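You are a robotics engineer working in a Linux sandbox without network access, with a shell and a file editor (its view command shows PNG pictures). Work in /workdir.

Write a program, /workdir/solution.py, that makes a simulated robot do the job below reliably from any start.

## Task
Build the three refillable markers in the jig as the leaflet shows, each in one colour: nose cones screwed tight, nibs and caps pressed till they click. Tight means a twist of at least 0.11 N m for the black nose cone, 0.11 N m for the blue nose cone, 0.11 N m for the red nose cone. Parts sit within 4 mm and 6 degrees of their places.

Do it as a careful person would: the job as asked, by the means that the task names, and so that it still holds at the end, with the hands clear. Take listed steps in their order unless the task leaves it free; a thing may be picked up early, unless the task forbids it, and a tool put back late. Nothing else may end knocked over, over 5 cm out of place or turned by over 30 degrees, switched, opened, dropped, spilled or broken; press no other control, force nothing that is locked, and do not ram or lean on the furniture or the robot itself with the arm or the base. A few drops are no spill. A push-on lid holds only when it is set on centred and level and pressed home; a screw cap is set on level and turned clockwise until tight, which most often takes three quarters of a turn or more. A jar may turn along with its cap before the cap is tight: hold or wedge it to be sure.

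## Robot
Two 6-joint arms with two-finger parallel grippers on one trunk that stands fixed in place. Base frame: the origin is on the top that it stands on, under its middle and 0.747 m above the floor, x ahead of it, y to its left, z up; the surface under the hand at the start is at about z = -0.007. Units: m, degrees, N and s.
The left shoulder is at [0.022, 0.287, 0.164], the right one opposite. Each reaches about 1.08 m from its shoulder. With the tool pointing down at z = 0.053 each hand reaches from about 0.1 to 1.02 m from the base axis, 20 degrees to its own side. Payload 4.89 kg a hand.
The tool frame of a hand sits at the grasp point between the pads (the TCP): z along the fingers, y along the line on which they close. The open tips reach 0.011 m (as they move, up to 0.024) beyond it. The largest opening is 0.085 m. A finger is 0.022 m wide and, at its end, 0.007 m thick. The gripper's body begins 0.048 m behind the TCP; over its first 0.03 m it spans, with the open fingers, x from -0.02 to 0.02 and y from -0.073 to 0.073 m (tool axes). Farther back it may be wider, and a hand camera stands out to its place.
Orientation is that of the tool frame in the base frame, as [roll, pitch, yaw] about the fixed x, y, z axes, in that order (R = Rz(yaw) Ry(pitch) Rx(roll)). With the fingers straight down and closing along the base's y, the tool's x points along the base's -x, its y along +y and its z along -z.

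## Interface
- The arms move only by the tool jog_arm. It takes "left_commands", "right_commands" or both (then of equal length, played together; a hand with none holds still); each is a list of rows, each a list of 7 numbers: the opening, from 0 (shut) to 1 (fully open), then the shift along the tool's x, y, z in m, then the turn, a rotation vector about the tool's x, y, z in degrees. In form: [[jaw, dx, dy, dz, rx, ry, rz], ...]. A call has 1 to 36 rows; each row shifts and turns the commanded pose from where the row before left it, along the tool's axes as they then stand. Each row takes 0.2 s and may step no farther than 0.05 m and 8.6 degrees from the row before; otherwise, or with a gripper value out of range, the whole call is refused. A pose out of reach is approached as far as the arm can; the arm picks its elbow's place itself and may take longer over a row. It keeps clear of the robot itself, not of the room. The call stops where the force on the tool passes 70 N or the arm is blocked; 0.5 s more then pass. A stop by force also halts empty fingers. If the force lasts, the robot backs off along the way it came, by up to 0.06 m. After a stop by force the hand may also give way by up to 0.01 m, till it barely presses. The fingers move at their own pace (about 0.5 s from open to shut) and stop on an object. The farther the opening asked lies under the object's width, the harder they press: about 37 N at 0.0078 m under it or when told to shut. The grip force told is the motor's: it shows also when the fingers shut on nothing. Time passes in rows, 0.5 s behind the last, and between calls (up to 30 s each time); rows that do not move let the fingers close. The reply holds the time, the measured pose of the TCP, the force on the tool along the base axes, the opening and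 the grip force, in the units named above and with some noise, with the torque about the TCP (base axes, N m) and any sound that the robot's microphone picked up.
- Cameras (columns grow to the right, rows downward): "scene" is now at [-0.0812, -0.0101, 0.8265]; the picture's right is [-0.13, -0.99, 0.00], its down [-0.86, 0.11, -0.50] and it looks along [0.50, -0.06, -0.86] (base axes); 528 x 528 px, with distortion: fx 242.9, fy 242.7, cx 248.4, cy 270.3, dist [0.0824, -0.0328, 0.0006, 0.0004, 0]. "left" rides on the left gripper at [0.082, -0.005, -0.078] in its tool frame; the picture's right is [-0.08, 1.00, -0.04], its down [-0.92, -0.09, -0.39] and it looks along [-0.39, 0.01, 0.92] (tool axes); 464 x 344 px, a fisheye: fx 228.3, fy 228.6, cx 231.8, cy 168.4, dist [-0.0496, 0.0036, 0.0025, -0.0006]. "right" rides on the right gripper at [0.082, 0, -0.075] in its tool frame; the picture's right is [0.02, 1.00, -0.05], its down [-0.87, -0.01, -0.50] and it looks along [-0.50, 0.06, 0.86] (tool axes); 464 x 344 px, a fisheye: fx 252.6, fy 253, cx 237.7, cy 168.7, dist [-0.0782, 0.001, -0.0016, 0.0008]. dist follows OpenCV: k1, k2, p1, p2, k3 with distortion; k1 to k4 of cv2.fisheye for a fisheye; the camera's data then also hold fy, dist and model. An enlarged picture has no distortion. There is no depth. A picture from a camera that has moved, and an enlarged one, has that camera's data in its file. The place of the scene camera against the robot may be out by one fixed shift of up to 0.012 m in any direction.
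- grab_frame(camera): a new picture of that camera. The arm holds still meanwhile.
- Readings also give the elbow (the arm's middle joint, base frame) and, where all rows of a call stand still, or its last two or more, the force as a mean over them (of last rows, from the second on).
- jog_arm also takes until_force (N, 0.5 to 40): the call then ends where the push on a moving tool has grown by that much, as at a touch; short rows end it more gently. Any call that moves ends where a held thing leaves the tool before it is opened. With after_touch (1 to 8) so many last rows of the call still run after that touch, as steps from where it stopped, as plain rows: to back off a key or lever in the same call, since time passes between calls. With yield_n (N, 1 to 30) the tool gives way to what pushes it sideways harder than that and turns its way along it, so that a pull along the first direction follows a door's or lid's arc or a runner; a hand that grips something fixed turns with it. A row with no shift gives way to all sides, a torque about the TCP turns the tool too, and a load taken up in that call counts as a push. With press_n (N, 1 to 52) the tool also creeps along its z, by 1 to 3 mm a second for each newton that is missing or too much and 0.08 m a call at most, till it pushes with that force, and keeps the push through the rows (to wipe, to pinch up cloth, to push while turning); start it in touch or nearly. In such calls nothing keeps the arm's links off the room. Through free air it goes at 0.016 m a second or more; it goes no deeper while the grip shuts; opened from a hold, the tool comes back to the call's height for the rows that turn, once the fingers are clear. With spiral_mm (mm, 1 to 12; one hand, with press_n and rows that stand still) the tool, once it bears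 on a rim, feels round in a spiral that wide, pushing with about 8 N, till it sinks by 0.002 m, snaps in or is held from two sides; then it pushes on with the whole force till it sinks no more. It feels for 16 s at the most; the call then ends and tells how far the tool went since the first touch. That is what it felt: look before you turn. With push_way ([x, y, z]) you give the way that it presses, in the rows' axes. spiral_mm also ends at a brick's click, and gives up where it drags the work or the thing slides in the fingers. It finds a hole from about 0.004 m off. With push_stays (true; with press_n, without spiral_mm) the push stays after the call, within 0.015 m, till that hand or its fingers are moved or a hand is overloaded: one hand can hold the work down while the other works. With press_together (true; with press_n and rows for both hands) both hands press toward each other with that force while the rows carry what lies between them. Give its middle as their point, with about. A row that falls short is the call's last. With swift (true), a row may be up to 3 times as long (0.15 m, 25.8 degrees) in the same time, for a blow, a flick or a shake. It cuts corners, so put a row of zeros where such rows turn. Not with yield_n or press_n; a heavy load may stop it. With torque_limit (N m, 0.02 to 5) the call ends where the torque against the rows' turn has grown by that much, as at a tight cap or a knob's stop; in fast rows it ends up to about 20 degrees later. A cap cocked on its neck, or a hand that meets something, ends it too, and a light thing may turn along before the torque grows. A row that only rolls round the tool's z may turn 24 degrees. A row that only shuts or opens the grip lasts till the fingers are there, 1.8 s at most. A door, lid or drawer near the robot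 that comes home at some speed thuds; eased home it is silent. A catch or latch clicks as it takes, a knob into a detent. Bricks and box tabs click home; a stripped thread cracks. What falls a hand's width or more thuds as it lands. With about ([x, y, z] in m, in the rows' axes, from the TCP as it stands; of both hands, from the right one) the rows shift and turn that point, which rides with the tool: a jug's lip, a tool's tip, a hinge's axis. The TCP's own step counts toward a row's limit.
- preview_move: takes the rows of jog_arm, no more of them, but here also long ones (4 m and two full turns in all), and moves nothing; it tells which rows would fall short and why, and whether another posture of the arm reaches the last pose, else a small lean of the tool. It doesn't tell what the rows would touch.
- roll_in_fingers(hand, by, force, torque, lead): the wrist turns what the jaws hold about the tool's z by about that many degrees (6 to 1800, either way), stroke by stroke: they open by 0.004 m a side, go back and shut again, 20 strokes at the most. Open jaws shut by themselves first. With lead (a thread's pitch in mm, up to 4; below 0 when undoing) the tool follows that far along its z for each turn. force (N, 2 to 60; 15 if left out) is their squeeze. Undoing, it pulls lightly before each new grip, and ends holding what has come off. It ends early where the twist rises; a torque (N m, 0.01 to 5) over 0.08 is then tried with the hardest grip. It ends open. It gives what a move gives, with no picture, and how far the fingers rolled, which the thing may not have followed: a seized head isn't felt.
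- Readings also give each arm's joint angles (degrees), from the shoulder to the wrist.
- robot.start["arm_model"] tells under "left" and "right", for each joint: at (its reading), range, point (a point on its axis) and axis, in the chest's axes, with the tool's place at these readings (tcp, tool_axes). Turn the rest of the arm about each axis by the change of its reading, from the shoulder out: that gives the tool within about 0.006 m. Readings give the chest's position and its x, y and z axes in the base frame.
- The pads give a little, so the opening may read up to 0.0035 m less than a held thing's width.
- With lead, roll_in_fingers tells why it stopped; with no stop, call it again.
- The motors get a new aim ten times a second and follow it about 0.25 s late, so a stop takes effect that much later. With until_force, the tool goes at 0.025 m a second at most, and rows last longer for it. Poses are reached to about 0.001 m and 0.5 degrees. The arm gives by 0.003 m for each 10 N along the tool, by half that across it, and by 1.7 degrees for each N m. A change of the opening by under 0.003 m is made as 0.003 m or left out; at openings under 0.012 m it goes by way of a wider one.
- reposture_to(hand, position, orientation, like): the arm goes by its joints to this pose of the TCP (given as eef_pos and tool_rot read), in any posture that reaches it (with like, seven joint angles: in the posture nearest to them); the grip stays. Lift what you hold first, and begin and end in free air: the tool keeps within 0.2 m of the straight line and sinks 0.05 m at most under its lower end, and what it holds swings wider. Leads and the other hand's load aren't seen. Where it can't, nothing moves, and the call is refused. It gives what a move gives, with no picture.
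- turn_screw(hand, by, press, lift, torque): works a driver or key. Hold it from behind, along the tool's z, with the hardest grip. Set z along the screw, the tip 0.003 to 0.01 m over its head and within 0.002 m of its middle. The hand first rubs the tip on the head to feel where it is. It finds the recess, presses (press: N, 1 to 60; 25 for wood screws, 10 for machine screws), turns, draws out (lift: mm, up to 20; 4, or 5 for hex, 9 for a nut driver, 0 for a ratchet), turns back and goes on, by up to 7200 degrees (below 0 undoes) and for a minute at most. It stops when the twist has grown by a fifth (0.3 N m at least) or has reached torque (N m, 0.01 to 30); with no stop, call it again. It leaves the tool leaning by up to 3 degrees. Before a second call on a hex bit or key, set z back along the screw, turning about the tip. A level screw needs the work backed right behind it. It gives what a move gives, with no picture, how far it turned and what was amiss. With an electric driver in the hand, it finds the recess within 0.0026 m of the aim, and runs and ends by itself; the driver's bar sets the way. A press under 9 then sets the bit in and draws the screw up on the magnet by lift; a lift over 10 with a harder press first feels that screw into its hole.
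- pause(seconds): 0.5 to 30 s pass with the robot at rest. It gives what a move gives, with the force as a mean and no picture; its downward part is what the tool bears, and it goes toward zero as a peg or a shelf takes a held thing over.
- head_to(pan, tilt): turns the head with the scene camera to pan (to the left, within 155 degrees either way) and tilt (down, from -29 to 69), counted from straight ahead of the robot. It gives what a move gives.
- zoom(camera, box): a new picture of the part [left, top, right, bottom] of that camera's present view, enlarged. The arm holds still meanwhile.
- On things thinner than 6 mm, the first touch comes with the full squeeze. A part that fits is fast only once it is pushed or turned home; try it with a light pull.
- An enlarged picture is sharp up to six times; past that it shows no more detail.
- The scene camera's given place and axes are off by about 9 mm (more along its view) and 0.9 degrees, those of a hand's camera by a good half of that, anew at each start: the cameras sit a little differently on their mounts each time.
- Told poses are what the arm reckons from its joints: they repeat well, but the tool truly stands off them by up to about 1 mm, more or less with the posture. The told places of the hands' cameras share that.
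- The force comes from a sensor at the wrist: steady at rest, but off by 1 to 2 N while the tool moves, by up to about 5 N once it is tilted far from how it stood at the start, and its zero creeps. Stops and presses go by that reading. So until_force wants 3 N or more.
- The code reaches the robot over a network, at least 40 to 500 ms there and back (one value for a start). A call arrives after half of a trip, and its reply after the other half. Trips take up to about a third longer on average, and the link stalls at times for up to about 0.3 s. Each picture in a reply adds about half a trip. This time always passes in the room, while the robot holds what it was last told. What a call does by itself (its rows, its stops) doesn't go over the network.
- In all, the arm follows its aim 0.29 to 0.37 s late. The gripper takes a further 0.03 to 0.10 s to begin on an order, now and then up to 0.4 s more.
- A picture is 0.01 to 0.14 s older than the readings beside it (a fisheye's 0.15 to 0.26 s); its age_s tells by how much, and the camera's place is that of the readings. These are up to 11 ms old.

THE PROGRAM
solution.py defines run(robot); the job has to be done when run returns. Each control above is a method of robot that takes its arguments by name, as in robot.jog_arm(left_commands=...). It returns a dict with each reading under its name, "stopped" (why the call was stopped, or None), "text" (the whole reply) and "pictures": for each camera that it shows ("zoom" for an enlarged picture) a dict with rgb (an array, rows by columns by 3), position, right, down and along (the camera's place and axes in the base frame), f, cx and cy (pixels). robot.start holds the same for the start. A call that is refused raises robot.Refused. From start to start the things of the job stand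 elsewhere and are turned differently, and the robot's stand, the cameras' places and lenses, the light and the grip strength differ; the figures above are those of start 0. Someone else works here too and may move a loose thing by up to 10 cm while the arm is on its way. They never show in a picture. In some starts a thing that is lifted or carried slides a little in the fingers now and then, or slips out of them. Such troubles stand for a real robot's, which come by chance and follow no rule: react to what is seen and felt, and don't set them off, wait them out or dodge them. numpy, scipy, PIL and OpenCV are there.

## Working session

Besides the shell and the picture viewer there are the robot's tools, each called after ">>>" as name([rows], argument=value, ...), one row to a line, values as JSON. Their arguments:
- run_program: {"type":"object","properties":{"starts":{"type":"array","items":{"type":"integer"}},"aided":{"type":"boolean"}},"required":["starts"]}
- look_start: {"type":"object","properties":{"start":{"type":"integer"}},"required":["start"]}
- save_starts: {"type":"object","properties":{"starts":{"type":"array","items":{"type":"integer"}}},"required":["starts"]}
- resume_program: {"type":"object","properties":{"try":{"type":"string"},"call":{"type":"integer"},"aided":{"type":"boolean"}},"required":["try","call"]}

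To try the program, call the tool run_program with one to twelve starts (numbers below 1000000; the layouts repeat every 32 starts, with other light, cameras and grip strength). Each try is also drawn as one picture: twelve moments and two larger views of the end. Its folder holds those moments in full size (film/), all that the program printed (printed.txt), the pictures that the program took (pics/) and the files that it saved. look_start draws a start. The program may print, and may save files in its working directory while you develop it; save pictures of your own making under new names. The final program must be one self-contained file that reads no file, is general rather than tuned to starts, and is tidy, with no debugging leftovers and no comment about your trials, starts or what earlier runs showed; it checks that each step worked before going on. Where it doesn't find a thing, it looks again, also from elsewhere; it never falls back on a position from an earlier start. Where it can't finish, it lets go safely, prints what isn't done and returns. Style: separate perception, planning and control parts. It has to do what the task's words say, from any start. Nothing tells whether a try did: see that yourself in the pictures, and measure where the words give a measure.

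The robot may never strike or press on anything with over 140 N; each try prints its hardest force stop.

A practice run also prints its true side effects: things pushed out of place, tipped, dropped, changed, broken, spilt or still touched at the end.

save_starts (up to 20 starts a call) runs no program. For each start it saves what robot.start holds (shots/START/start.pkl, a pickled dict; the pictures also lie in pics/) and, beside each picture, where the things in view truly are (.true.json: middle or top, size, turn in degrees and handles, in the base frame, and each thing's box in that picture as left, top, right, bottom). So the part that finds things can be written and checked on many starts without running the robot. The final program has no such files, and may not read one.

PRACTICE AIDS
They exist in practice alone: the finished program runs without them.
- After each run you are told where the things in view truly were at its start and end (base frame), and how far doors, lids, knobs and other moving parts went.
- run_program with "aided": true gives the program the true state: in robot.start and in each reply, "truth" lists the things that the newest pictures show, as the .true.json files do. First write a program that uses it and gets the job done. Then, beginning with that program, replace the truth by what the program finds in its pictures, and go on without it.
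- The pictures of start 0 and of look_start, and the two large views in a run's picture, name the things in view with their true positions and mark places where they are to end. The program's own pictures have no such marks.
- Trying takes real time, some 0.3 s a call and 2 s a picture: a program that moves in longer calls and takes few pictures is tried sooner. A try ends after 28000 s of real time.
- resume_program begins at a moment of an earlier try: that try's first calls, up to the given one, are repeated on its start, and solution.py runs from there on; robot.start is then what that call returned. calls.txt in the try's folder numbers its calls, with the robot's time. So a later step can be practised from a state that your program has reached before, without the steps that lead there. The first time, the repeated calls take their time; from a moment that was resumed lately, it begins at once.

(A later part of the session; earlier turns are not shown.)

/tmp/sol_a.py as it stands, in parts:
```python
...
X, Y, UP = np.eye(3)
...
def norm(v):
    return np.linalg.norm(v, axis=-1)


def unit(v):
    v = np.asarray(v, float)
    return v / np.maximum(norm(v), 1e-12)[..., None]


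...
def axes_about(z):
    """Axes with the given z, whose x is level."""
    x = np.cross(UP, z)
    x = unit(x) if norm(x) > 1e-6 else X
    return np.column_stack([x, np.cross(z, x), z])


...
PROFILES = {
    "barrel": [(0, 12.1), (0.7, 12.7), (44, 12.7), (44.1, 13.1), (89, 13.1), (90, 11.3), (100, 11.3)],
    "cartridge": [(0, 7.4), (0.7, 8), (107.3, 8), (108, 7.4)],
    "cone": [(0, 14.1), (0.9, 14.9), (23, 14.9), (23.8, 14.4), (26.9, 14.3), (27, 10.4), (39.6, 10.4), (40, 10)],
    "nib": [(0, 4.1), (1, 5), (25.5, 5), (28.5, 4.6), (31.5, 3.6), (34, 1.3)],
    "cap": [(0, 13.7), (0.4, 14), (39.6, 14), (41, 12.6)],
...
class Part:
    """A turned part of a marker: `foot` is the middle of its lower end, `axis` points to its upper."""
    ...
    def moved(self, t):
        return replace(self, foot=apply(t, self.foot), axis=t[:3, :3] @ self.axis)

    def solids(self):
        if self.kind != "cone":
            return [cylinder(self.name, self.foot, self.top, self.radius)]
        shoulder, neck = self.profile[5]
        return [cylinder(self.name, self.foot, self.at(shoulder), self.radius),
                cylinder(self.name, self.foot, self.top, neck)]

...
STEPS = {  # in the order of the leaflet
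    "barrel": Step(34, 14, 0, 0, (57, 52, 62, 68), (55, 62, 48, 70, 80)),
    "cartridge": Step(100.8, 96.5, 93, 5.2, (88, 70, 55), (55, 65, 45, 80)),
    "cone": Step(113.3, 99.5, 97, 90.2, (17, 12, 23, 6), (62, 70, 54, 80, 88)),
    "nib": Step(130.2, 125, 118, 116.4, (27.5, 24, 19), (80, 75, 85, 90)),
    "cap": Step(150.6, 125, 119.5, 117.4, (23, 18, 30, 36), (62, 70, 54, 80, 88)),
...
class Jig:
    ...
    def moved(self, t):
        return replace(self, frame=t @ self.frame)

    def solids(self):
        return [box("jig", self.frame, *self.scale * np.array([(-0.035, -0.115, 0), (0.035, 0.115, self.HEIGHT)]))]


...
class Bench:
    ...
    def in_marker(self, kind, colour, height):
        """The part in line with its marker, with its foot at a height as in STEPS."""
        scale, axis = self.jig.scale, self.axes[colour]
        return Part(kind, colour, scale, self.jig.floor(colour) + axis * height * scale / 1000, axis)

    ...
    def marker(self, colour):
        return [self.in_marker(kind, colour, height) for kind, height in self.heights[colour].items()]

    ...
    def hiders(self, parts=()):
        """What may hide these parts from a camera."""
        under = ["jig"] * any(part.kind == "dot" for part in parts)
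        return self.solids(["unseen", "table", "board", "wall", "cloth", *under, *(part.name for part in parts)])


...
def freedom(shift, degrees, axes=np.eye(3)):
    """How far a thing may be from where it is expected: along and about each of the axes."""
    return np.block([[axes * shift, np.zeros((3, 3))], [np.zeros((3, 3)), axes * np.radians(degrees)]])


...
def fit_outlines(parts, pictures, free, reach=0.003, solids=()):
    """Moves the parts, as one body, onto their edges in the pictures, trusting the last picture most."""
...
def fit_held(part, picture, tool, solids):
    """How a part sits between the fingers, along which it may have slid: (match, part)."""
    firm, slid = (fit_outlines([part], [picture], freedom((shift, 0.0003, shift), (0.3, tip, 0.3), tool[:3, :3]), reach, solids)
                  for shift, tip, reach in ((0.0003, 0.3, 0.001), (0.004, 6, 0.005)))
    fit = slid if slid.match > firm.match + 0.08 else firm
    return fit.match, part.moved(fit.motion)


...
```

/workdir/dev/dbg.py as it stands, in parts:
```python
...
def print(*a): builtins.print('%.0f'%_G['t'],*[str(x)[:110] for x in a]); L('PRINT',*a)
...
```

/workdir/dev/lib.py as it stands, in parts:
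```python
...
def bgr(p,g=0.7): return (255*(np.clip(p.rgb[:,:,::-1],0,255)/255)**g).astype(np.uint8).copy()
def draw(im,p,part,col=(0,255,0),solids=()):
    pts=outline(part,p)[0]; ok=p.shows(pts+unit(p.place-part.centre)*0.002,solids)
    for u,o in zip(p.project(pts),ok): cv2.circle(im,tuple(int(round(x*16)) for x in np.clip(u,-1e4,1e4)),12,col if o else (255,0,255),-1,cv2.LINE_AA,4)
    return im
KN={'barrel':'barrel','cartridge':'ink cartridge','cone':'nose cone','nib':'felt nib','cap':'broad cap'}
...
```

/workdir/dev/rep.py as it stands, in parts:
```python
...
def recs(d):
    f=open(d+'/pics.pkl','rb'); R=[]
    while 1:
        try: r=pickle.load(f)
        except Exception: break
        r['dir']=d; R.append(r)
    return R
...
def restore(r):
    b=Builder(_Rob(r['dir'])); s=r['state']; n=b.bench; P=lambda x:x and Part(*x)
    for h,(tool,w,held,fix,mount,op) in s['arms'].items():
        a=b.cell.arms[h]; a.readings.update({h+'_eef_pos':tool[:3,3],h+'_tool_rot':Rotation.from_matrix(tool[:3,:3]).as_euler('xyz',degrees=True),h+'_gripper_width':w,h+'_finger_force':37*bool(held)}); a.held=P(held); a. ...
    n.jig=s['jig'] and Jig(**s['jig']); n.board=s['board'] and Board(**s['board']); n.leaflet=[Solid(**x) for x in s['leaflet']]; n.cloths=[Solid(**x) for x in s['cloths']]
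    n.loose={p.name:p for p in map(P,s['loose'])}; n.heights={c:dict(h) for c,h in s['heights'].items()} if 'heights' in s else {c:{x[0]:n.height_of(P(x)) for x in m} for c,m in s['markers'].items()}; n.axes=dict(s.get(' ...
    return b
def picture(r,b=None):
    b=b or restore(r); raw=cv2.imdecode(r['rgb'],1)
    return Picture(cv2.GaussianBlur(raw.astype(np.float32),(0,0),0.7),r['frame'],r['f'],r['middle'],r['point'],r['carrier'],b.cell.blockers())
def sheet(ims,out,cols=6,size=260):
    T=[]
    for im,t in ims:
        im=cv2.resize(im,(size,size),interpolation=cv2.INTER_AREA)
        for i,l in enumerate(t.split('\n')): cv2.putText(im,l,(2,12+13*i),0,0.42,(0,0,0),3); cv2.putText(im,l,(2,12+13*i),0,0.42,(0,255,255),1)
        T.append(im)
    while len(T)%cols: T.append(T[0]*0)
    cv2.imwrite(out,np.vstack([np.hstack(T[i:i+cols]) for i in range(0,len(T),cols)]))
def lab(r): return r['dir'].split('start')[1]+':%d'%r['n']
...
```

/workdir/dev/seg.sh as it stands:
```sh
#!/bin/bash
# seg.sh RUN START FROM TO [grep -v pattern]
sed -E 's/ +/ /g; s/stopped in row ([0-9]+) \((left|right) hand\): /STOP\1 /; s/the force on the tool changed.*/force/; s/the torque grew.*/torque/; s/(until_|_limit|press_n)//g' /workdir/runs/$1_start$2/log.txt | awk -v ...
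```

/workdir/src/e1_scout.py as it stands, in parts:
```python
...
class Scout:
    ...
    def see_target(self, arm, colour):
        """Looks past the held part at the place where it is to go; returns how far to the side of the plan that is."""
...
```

```bash
cd /workdir && export OMP_NUM_THREADS=1 && cat > /tmp/t15.py <<'E'
exec(open('/workdir/dev/rep.py').read())
import collections
E=collections.defaultdict(list); ims=[]
for d in sorted(glob.glob('/workdir/runs/031_*')):
  R=recs(d); tb={}
  for r in R:
    if r['tag']=='see_marker' and r['state']['job'][0]=='barrel':
        c=r['state']['job'][1]; t=r['truth'].get(c+' barrel')
        if t: tb[c]=np.array(t['centre'])
  for r0,r in zip(R,R[1:]):
    if r['tag']=='see_held' and r0['tag']=='see_target':
        b=restore(r); a=b.cell.arms[r['cam']]; h=a.held.moved(a.tool); t=r['truth'].get(h.colour+' '+KN[h.kind]); p=picture(r,b); sc,q=fit_held(h,p,a.tool,b.bench.hiders())
        p0=picture(r0,b); b.cell.picture=lambda *x:p0
        aside=b.scout.see_target(a,h.colour)
        if t is None or h.colour not in tb: continue
        tg=b.bench.in_marker(h.kind,h.colour,STEPS[h.kind].entry).foot
        e_t=(tg-tb[h.colour])[:2]; e_h=(q.centre-t['centre'])[:2]; e_0=(h.centre-t['centre'])[:2]
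        E[h.kind].append([norm(e_t-e_0),norm(e_t-e_h),norm(e_t+aside[:2]-e_0),norm(e_t+aside[:2]-e_h)])
        if h.kind in('cartridge','barrel'):
            print(lab(r),r['cam'],h.name,'plain',((e_t-e_0)*1000).round(1),'aside',(aside[:2]*1000).round(1),'held',((e_0-e_h)*1000).round(1))
        if h.kind=='cartridge':
            im=bgr(p0); draw(im,p0,b.bench.marker(h.colour)[0],(0,0,255)); ims.append((im,lab(r0)+' %.1f'%(norm(aside)*1000)))
for k,v in E.items(): v=np.array(v)*1000; print(k,len(v),'rms',np.sqrt((v**2).mean(0)).round(2),'max',v.max(0).round(1))
print(t)
sheet(ims[:24],'v/a.png',6,300)
E
timeout 500 python3 /tmp/t15.py
```

```text
1:26 left red barrel plain [-0.3 -0.2] aside [-0.3  0.3] held [0.4 0. ]
1:33 left blue barrel plain [ 0.5 -0.1] aside [-0.1  0.1] held [0.3 0.4]
1:43 right black barrel plain [-0.9 -0.1] aside [ 0.2 -0.1] held [0.1 0.1]
1:50 left red cartridge plain [-0.3 -0.3] aside [-0.2  0.2] held [0.1 0. ]
1:57 left blue cartridge plain [ 0.6 -0.9] aside [0.3 0.3] held [-0. -0.]
1:64 left black cartridge plain [0.  0.4] aside [-0.   0.2] held [-0.1 -0.2]
10:26 left red barrel plain [-0.6  0. ] aside [-0.4 -0.2] held [0.  0.3]
10:33 left blue barrel plain [0.6 0.3] aside [-0.1  0.2] held [0.2 0.1]
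10:40 left black barrel plain [ 0.4 -0. ] aside [ 0.1 -0.4] held [ 1.7 -0.4]
10:47 left red cartridge plain [-0.2 -0.1] aside [ 0.1 -0.4] held [-0.  -0.1]
10:54 left blue cartridge plain [-0.9 -0.6] aside [ 0.7 -0. ] held [0.  0.2]
10:61 left black cartridge plain [-0.7  0.7] aside [-0.1 -0.2] held [0.2 0.1]
11:26 right red barrel plain [0.1 1.6] aside [-0.5 -0.3] held [-0.  -0.4]
11:33 left blue barrel plain [0.1 0.2] aside [-0.1  0. ] held [0.2 0. ]
11:40 left black barrel plain [-1.4 -0.1] aside [-0.  -0.2] held [-0.2 -0. ]
11:47 left red cartridge plain [-0.4  0.6] aside [-0.1 -0.2] held [-0. -0.]
11:54 left blue cartridge plain [-0.5 -0.6] aside [-1.3 -1.8] held [ 0.2 -0. ]
11:59 left black cartridge plain [-1.   0.4] aside [0.8 0.3] held [-0.  -0.3]
11:66 left blue cartridge plain [-0.6  1. ] aside [0.5 0.1] held [ 0.3 -0.2]
13:26 right red barrel plain [-0.6  0.7] aside [-0.2  0. ] held [ 0.1 -0.5]
13:33 left blue barrel plain [-0.9 -0.3] aside [-0.  0.] held [-0.3  0. ]
13:40 left black barrel plain [ 1.2 -2.1] aside [0.4 0. ] held [-0. -0.]
13:47 left red cartridge plain [0.1 0.4] aside [-0.6  1.2] held [0.3 0.1]
13:54 left blue cartridge plain [-0.4 -0.4] aside [-1.5  1.6] held [0.1 0.1]
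13:61 left black cartridge plain [ 0.8 -2.2] aside [-1.1  1.5] held [0.1 0.1]
19:26 right red barrel plain [ 0.1 -0.4] aside [-0.7  0.1] held [ 0.1 -0.5]
19:33 right blue barrel plain [ 3.3 -0.6] aside [-0.5 -0. ] held [-0.1  0.1]
19:40 right black barrel plain [ 1.7 -0.8] aside [-2.   0.3] held [-0.1  0.2]
19:47 left red cartridge plain [-0.4 -0.7] aside [-1.2  0.2] held [ 0.1 -0. ]
19:54 left blue cartridge plain [ 2.  -1.2] aside [-1.5 -0.2] held [ 0.2 -0.1]
19:61 left black cartridge plain [ 1.8 -0.9] aside [-1.6  0.5] held [-0.   0.2]
22:29 left red barrel plain [0.2 0.1] aside [-0.3  0.2] held [-0.1  0.3]
22:36 left blue barrel plain [0.1 2.1] aside [-0.1  0.1] held [-0.4 -0.9]
22:43 right black barrel plain [ 0.1 -0.5] aside [0.  0.1] held [-0.3 -0. ]
22:50 left red cartridge plain [0.2 0.1] aside [-0.6 -0.2] held [-0.1 -0.1]
22:57 left blue cartridge plain [-0.5  0.6] aside [ 0.4 -0.4] held [-0.1  0. ]
22:64 left black cartridge plain [0.5 0.3] aside [-0.4 -0.4] held [0. 0.]
3:27 left red barrel plain [0.2 1.1] aside [-0.  -0.2] held [0.1 0.2]
3:34 right blue barrel plain [ 0.4 -0.2] aside [-1.   0.2] held [ 0.4 -0.1]
3:41 left black barrel plain [ 0.2 -0.1] aside [-0.  -0.3] held [-0.1  0.1]
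3:48 left red cartridge plain [-1.1 -0.5] aside [ 0.3 -1.2] held [ 0.4 -0. ]
3:53 left blue cartridge plain [0.4 0. ] aside [-0.4  1.7] held [ 0.3 -0.3]
3:60 left black cartridge plain [ 2. -1.] aside [0. 0.] held [-0.3 -0.4]
3:67 left red cartridge plain [-1.   0.6] aside [-0.1  1.5] held [-0.1 -0.5]
4:26 left red barrel plain [ 0.6 -0.3] aside [-0.4 -0.5] held [-0.3  0.5]
4:33 left blue barrel plain [-0.7  0.9] aside [-0.1 -0.5] held [0.3 0.3]
4:40 right black barrel plain [-2.  -0.2] aside [0.6 0.1] held [ 0.3 -0.1]
4:47 right red cartridge plain [-0.2 -0.2] aside [0.8 0.5] held [0.1 0.1]
4:54 left blue cartridge plain [0.1 1.4] aside [-0.2 -0.8] held [-0.  -0.3]
4:61 left black cartridge plain [-0.2  0.6] aside [-0.2 -0.8] held [0.1 0.2]
6:27 right red barrel plain [-0.7  1. ] aside [0.2 0.1] held [ 0.  -0.6]
6:34 left blue barrel plain [-0.4 -0.5] aside [0.3 0.2] held [-0.5 -0.4]
6:41 right black barrel plain [-0.6  0.2] aside [-0.2 -0.2] held [0.1 0. ]
6:48 left red cartridge plain [-1.3  0.1] aside [-0.2 -0.5] held [ 0.3 -0.2]
6:55 left blue cartridge plain [-0.2 -0.9] aside [0.3 0.2] held [ 0.3 -0.1]
6:62 left black cartridge plain [-0.4 -0.1] aside [-0.9  2.1] held [-0.1  0.2]
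7:27 left red barrel plain [2.3 0.8] aside [-0.5  0.6] held [0.1 0.5]
7:34 left blue barrel plain [1.1 1.1] aside [-0.6  0.7] held [0.2 0.3]
7:44 right black barrel plain [0.1 0.4] aside [-0.9  1.1] held [4.1 0.6]
7:51 left red cartridge plain [ 1.6 -0.2] aside [-0.3 -0.2] held [-0.3  0.3]
7:58 left blue cartridge plain [-0.  -0.7] aside [ 0.4 -0.3] held [0.1 0.2]
7:65 left black cartridge plain [-1.5  0. ] aside [ 0.9 -0.4] held [-0.2  0.2]
8:26 left red barrel plain [0.3 0.4] aside [-0.1  0.1] held [0.4 0.1]
8:33 left blue barrel plain [0.9 0.9] aside [-0.2 -0. ] held [-0.3 -0.3]
8:40 right black barrel plain [-2.3  0.4] aside [-0.6 -0.4] held [3.9 1. ]
8:47 left red cartridge plain [-0.1  0.8] aside [0.3 0.2] held [-0.  -0.1]
8:54 left blue cartridge plain [0.8 0.5] aside [-0.5 -0.3] held [0.1 0. ]
8:61 left black cartridge plain [0.1 0.3] aside [ 0.2 -0.4] held [ 0.1 -0.2]
9:29 left red barrel plain [0.4 0.3] aside [-0.1 -0.2] held [ 0.  -0.1]
9:36 right blue barrel plain [ 0.9 -0.6] aside [0.3 0.2] held [-0.2 -0.2]
9:46 left black barrel plain [-0.5 -0.5] aside [-0.  -0.1] held [-0.1 -0. ]
9:53 left red cartridge plain [0.9 0.5] aside [ 0.3 -2.4] held [ 0.4 -0.3]
9:60 left blue cartridge plain [0.6 0.5] aside [-0.3 -0.1] held [ 0.3 -0.2]
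9:67 left black cartridge plain [ 0.5 -0.1] aside [-0.5 -0.1] held [ 0.2 -0.1]
barrel 36 rms [1.3  1.52 1.3  1.4 ] max [3.4 4.3 2.9 3.9]
cartridge 38 rms [1.11 1.09 1.31 1.29] max [2.4 2.6 3.  2.9]
cone 36 rms [1.43 1.39 1.4  1.31] max [2.4 2.6 2.8 3. ]
nib 35 rms [1.4  1.44 1.64 1.56] max [3.2 3.  3.2 3. ]
cap 35 rms [1.43 1.39 1.78 1.68] max [2.4 2.7 3.3 3. ]
{'name': 'black broad cap', 'centre': [0.33, 0.099, 0.187], 'size': [0.027, 0.027, 0.039], 'yaw': 62.0, 'tilt': 1, 'foot_top_z': [0.167, 0.207]}
```

View /workdir/v/a.png

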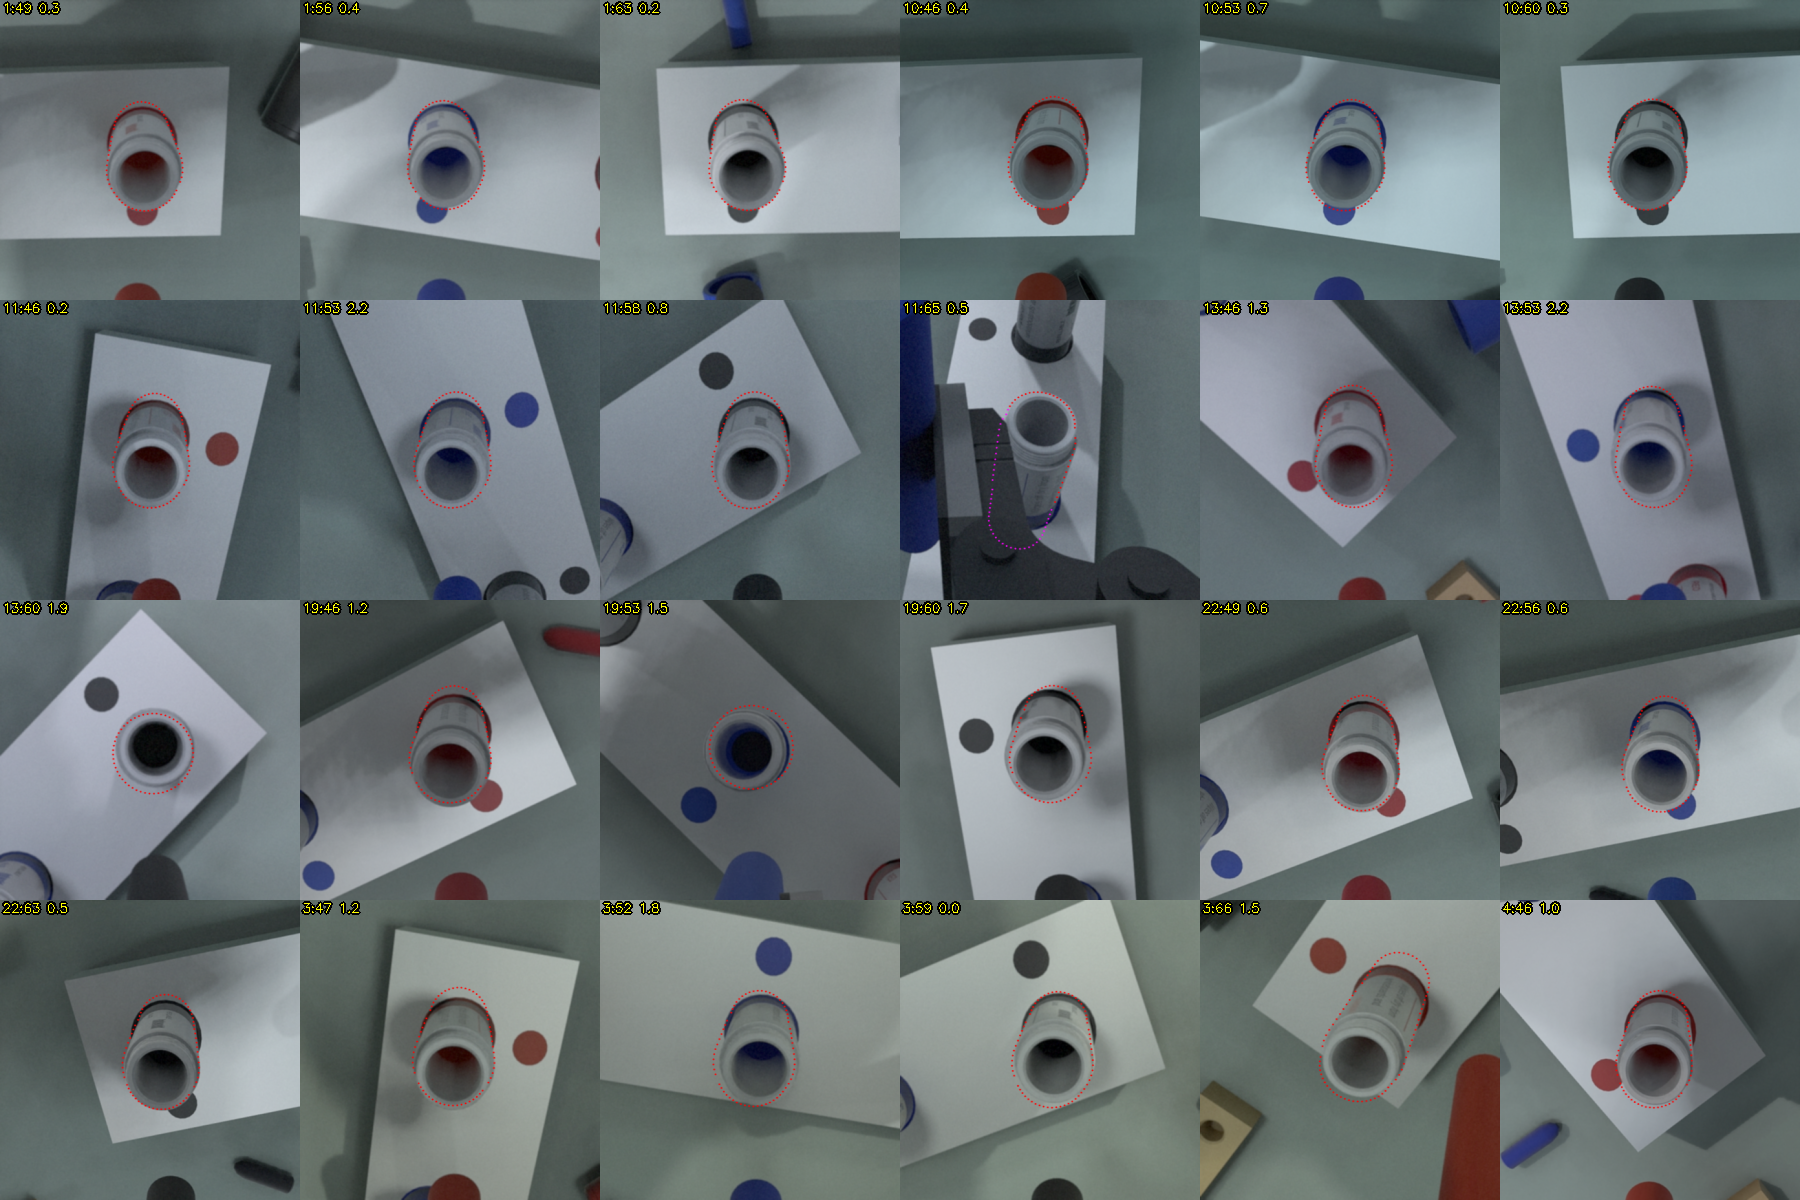

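```bash
cd /workdir && export OMP_NUM_THREADS=1 && cat > /tmp/t16.py <<'E'
exec(open('/workdir/dev/rep.py').read())
ims=[];E=[]
for d in sorted(glob.glob('/workdir/runs/031_*')):
  R=recs(d); tb={}
  for r in R:
    if r['tag']=='see_marker' and r['state']['job'][0]=='barrel':
        c=r['state']['job'][1]; t=r['truth'].get(c+' barrel')
        if t: tb[c]=np.array(t['centre'])
  for r0,r in zip(R,R[1:]):
    if r['tag']=='see_held' and r0['tag']=='see_target' and r['state']['job'][0]=='cartridge':
        b=restore(r); a=b.cell.arms[r['cam']]; h=a.held.moved(a.tool); t=r['truth'].get(h.colour+' '+KN[h.kind])
        p0=picture(r0,b); bar=b.bench.marker(h.colour)[0]; out=[]
        for rad in (8.2,8.5,8.8):
            PROFILES['mouth']=[(0,rad),(0.01,rad)]
            m=Part('mouth','black',bar.scale,bar.top,UP)
            fr=freedom((0.0012, 0.0012, 0), 0, axes_about(unit(p0.place - m.foot)))
            f=fit_outlines([m],[p0],fr,0.002,b.bench.hiders([bar])+h.solids()); out.append(f)
        f=out[1]; PROFILES['mouth']=[(0,8.5),(0.01,8.5)]
        e=(bar.top-tb[h.colour]-(h.centre-t['centre']))[:2]; s=f.motion[:2,3]
        print(lab(r0),[round(x.match,2) for x in out],(e*1000).round(1),(s*1000).round(1)); E.append([norm(e),norm(e+s)])
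        im=bgr(p0); draw(im,p0,m,(0,0,255)); draw(im,p0,m.moved(f.motion)); n=len(im); ims.append((im[n//4:-n//4,n//4:-n//4],lab(r0)))
print(np.sqrt((np.array(E)**2).mean(0)),np.max(E,0))
sheet(ims,'v/a.png',8,220)
E
timeout 500 python3 /tmp/t16.py; dev/seg.sh 031 3 140 152;  dev/seg.sh 031 11 172 190
```

```text
1:49 [np.float64(0.68), np.float64(0.68), np.float64(0.67)] [-0.3 -0.3] [-0.   0.2]
1:56 [np.float64(0.65), np.float64(0.65), np.float64(0.63)] [ 0.6 -0.9] [0.4 0.4]
1:63 [np.float64(0.7), np.float64(0.7), np.float64(0.57)] [0.  0.4] [-0.   0.1]
10:46 [np.float64(0.73), np.float64(0.74), np.float64(0.74)] [-0.2 -0.1] [ 0.3 -0.4]
10:53 [np.float64(0.71), np.float64(0.72), np.float64(0.71)] [-0.9 -0.6] [0.8 0. ]
10:60 [np.float64(0.78), np.float64(0.79), np.float64(0.78)] [-0.7  0.7] [-0.  -0.2]
11:46 [np.float64(0.96), np.float64(0.96), np.float64(0.96)] [-0.4  0.6] [-0.  -0.3]
11:53 [np.float64(0.98), np.float64(0.98), np.float64(0.98)] [-0.5 -0.6] [0.3 0.1]
11:58 [np.float64(0.94), np.float64(0.94), np.float64(0.94)] [-1.   0.4] [0.3 0.5]
11:65 [np.float64(0.99), np.float64(0.99), np.float64(0.99)] [-0.6  1. ] [ 0.5 -0.2]
13:46 [np.float64(0.56), np.float64(0.57), np.float64(0.56)] [0.1 0.4] [-0.6  1.3]
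13:53 [np.float64(0.94), np.float64(0.94), np.float64(0.94)] [-0.4 -0.4] [-1.4  1.8]
13:60 [np.float64(0.8), np.float64(0.97), np.float64(0.94)] [ 0.8 -2.2] [-1.1  1.5]
19:46 [np.float64(0.76), np.float64(0.77), np.float64(0.78)] [-0.4 -0.7] [-1.2  0.3]
19:53 [np.float64(0.91), np.float64(0.91), np.float64(0.9)] [ 2.  -1.2] [-2.3  0.2]
19:60 [np.float64(0.97), np.float64(0.98), np.float64(0.97)] [ 1.8 -0.9] [-1.7  0.6]
22:49 [np.float64(0.9), np.float64(0.9), np.float64(0.9)] [0.2 0.1] [-0.5 -0.1]
22:56 [np.float64(0.91), np.float64(0.92), np.float64(0.92)] [-0.5  0.6] [ 0.5 -0.4]
22:63 [np.float64(0.74), np.float64(0.74), np.float64(0.73)] [0.5 0.3] [-0.3 -0.3]
3:47 [np.float64(0.94), np.float64(0.94), np.float64(0.94)] [-1.1 -0.5] [-0.3  1.3]
3:52 [np.float64(0.78), np.float64(0.8), np.float64(0.78)] [0.4 0. ] [-0.5  1.8]
3:59 [np.float64(0.96), np.float64(0.97), np.float64(0.96)] [ 2. -1.] [-1.   1.1]
3:66 [np.float64(0.98), np.float64(0.98), np.float64(0.98)] [-1.   0.6] [-0.1  1.7]
4:46 [np.float64(0.92), np.float64(0.92), np.float64(0.92)] [-0.2 -0.2] [0.9 0.7]
4:53 [np.float64(0.79), np.float64(0.79), np.float64(0.78)] [0.1 1.4] [-0.1 -0.8]
4:60 [np.float64(0.83), np.float64(0.86), np.float64(0.71)] [-0.2  0.6] [-0.1 -0.8]
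6:47 [np.float64(0.91), np.float64(0.94), np.float64(0.92)] [-1.3  0.1] [-0.   0.4]
6:54 [np.float64(0.63), np.float64(0.64), np.float64(0.36)] [-0.2 -0.9] [0.2 0.2]
6:61 [np.float64(0.97), np.float64(0.97), np.float64(0.96)] [-0.4 -0.1] [ 0.4 -0. ]
7:50 [np.float64(0.84), np.float64(0.84), np.float64(0.83)] [ 1.6 -0.2] [-0.1 -0.3]
7:57 [np.float64(0.94), np.float64(0.94), np.float64(0.94)] [-0.  -0.7] [ 0.5 -0.2]
7:64 [np.float64(0.97), np.float64(0.98), np.float64(0.97)] [-1.5  0. ] [ 1.1 -0.6]
8:46 [np.float64(0.95), np.float64(0.95), np.float64(0.95)] [-0.1  0.8] [0.5 0.3]
8:53 [np.float64(0.8), np.float64(0.81), np.float64(0.81)] [0.8 0.5] [-0.4 -0.3]
8:60 [np.float64(0.78), np.float64(0.78), np.float64(0.77)] [0.1 0.3] [ 0.3 -0.5]
9:52 [np.float64(0.98), np.float64(0.98), np.float64(0.98)] [0.9 0.5] [-0.7 -0. ]
9:59 [np.float64(0.98), np.float64(0.98), np.float64(0.98)] [0.6 0.5] [-0.7  0. ]
9:66 [np.float64(0.98), np.float64(0.99), np.float64(0.99)] [ 0.5 -0.1] [-0.4 -0.3]
[0.0011 0.001 ] [0.0024 0.0025]
 #140 pic 47 see_target left d0.22 el77
 #140 fit_outlines .58 n43 [ .3 -1.2 -.3] <red barrel [ .3617 -.0981 .0622] ax[. . 1.] err[-.3 -2.1 .2] tilt0>
 #140 < see_target [ .0003 -.0012 -. ]
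 #140 > see_held left
 #141 pic 48 see_held left d0.16 el59
 #141 fit_held [.924 <red cartridge [ .3562 -.0625 .179 ] ax[-. -.01 1. ] err[ .2 .5 -. ] tilt0>] was err[.6 .5 .1] tilt0
 #141 < see_held .0005423
 #142 jog l 5 [.3621 -.0978 .2296] 147.0 F [.4 .5 .3] M -.01 w .0152 25.1
 #143 jog l 2 [.3628 -.0983 .2229] 146.3 F [.4 -.2 .9] M .01 w .0152 25.9
 #144 jog l 2 [.3615 -.0985 .2227] 146.5 F [.3 -.1 .5] M .02 w .0152 25.5
 #145 jog l 2 [.3626 -.0984 .2227] 147.0 F [.5 .1 .5] M .01 w .0152 25.6
 #146 jog l 9 {force: 4} [.3632 -.099 .2169] 147.0 F [.0 .4 1.3] M .03 w .0152 25.9 STOP7 force
 #147 jog l 5 {: 10 spiral_mm: 4} [.3626 -.0981 .2159] 146.7 F [-.6 -.3 7.5] M .01 w .0152 24.8 the left tool went since the first touch: [.0001 .0013 -.0005]
 #148 jog l 2 [.3626 -.0978 .2287] 146.7 F [.1 .5 -.3] M .02 w .0152 25.5
 #148 ! insert Trouble(it did not go in)
 #148 > take_back left <G c0.3 m6.0 w16 >
 #148 > lay_down left [.4151 .2949 .1142] .02775
 #149 jog l 23 [.4151 .2949 .1606] 150.8 F [.8 .2 .5] M .0 w .0152 26.0
 #150 jog l 2 [.4152 .295 .1596] 150.8 F [.5 .0 .8] M .02 w .0152 25.8
 #151 jog l 24 {force: 4} [.4153 .2949 .1144] 150.8 F [.2 -.1 .1] M .01 w .0152 25.7
 #151 > let_go left .02775
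 #152 jog l 2 [.4153 .2949 .1142] 150.8 F [.1 -.1 .4] M .02 w .0272 .0
 #172 pic 54 see_held left d0.16 el58
 #172 fit_held [.9633 <blue cartridge [ .358 -.0369 .167 ] ax[-. -. 1.] err[-. 1.1 -. ] tilt0>] was err[.1 1.1 . ] tilt0
 #172 < see_held .0001805
 #173 jog l 5 [.3452 -.071 .2162] 116.0 F [-.2 1.1 -.2] M -.02 w .0148 34.2
 #174 jog l 2 [.3441 -.0717 .2091] 116.4 F [.0 .3 .1] M .0 w .0148 34.0
 #175 jog l 2 [.3441 -.0708 .209] 116.2 F [.4 .2 -.2] M .02 w .0148 33.2
 #176 jog l 2 [.3454 -.0709 .2091] 116.0 F [.0 -.5 -.5] M .0 w .0148 33.9
 #177 jog l 9 {force: 4} [.3449 -.072 .2029] 116.1 F [-.9 -.4 1.2] M -.01 w .0148 33.5 STOP8 force
 #178 jog l 5 {: 10 spiral_mm: 4} [.3457 -.0711 .2019] 116.0 F [-.9 .3 8.9] M -.01 w .0148 33.7 the left tool went since the first touch: [.0006 .0009 -.0005]
 #179 jog l 2 [.3454 -.0712 .2156] 116.0 F [-.4 .0 -1.1] M -.01 w .0148 34.0
 #179 ! insert Trouble(it did not go in)
 #179 > take_back left <G c0.2 m6.0 w15 >
 #179 > lay_down left [.4065 .2288 .1047] .0271
 #180 jog l 20 [.4056 .2292 .1495] 117.6 F [-.4 -.1 .3] M .01 w .0148 33.8
 #181 jog l 2 [.4055 .2293 .1495] 117.6 F [-.2 -.2 .0] M .01 w .0148 33.7
 #182 jog l 2 [.4061 .2289 .1502] 118.3 F [.1 .3 -.3] M .01 w .0148 33.8
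 #183 jog l 2 [.4069 .229 .1492] 117.5 F [-.5 .6 .2] M -.01 w .0148 33.7
 #184 jog l 24 {force: 4} [.4068 .2289 .1322] 117.4 F [-.3 .1 .7] M .0 w .0148 33.9 STOP11 force
 #184 > let_go left .0271
 #185 jog l 2 [.4067 .2289 .1322] 117.4 F [-.1 .4 -.3] M .0 w .0276 .1
 #186 jog l 4 [.4062 .229 .1689] 117.5 F [.0 .7 -1.3] M -.03 w .0276 .1
 #186 < let_go <blue cartridge [.4065 .2289 .0819] ax[ . -. 1.] err[ 48.5 266.9 -85.1] tilt0>
 #186 ! add Trouble(it did not go in)
 #186 PRINT blue cartridge: it did not go in
 #186 > add cartridge black
 #186 > inspect <black cartridge [.3989 .1066 .0548] ax[ . -. 1.] err[-.1 .6 -.2] tilt0>
 #187 jog l 6 [.4019 .1361 .1504] 115.4 F [.3 1.0 -.4] M -.01 w .0852 .0
 #188 pic 55 inspect left d0.17 el80
 #188 locate [.7818 <black cartridge [.3991 .1056 .0547] ax[-.01 .02 1. ] err[ .1 -.4 -.3] tilt0>]
 #189 jog l 20 [.3822 .1043 .1554] 8.2 F [-.2 1.1 -1.1] M -.01 w .0852 .1
 #190 pic 56 inspect left d0.17 el45
 #190 locate [.8146 <black cartridge [.3989 .1064 .0544] ax[-.01 .01 1. ] err[-.1 .4 -.6] tilt0>]
 #190 < inspect [<black cartridge [.3989 .1064 .0544] ax[-.01 .01 1. ] err[-.1 .4 -.6] tilt0> [pic55 pic56]]
 #190 > reach left <G c0.1 m6.0 w15 > <black cartridge [.3989 .1064 .0544] ax[-.01 .01 1. ] err[-.1 .4 -.6] tilt0> [pic55 pic56]
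```

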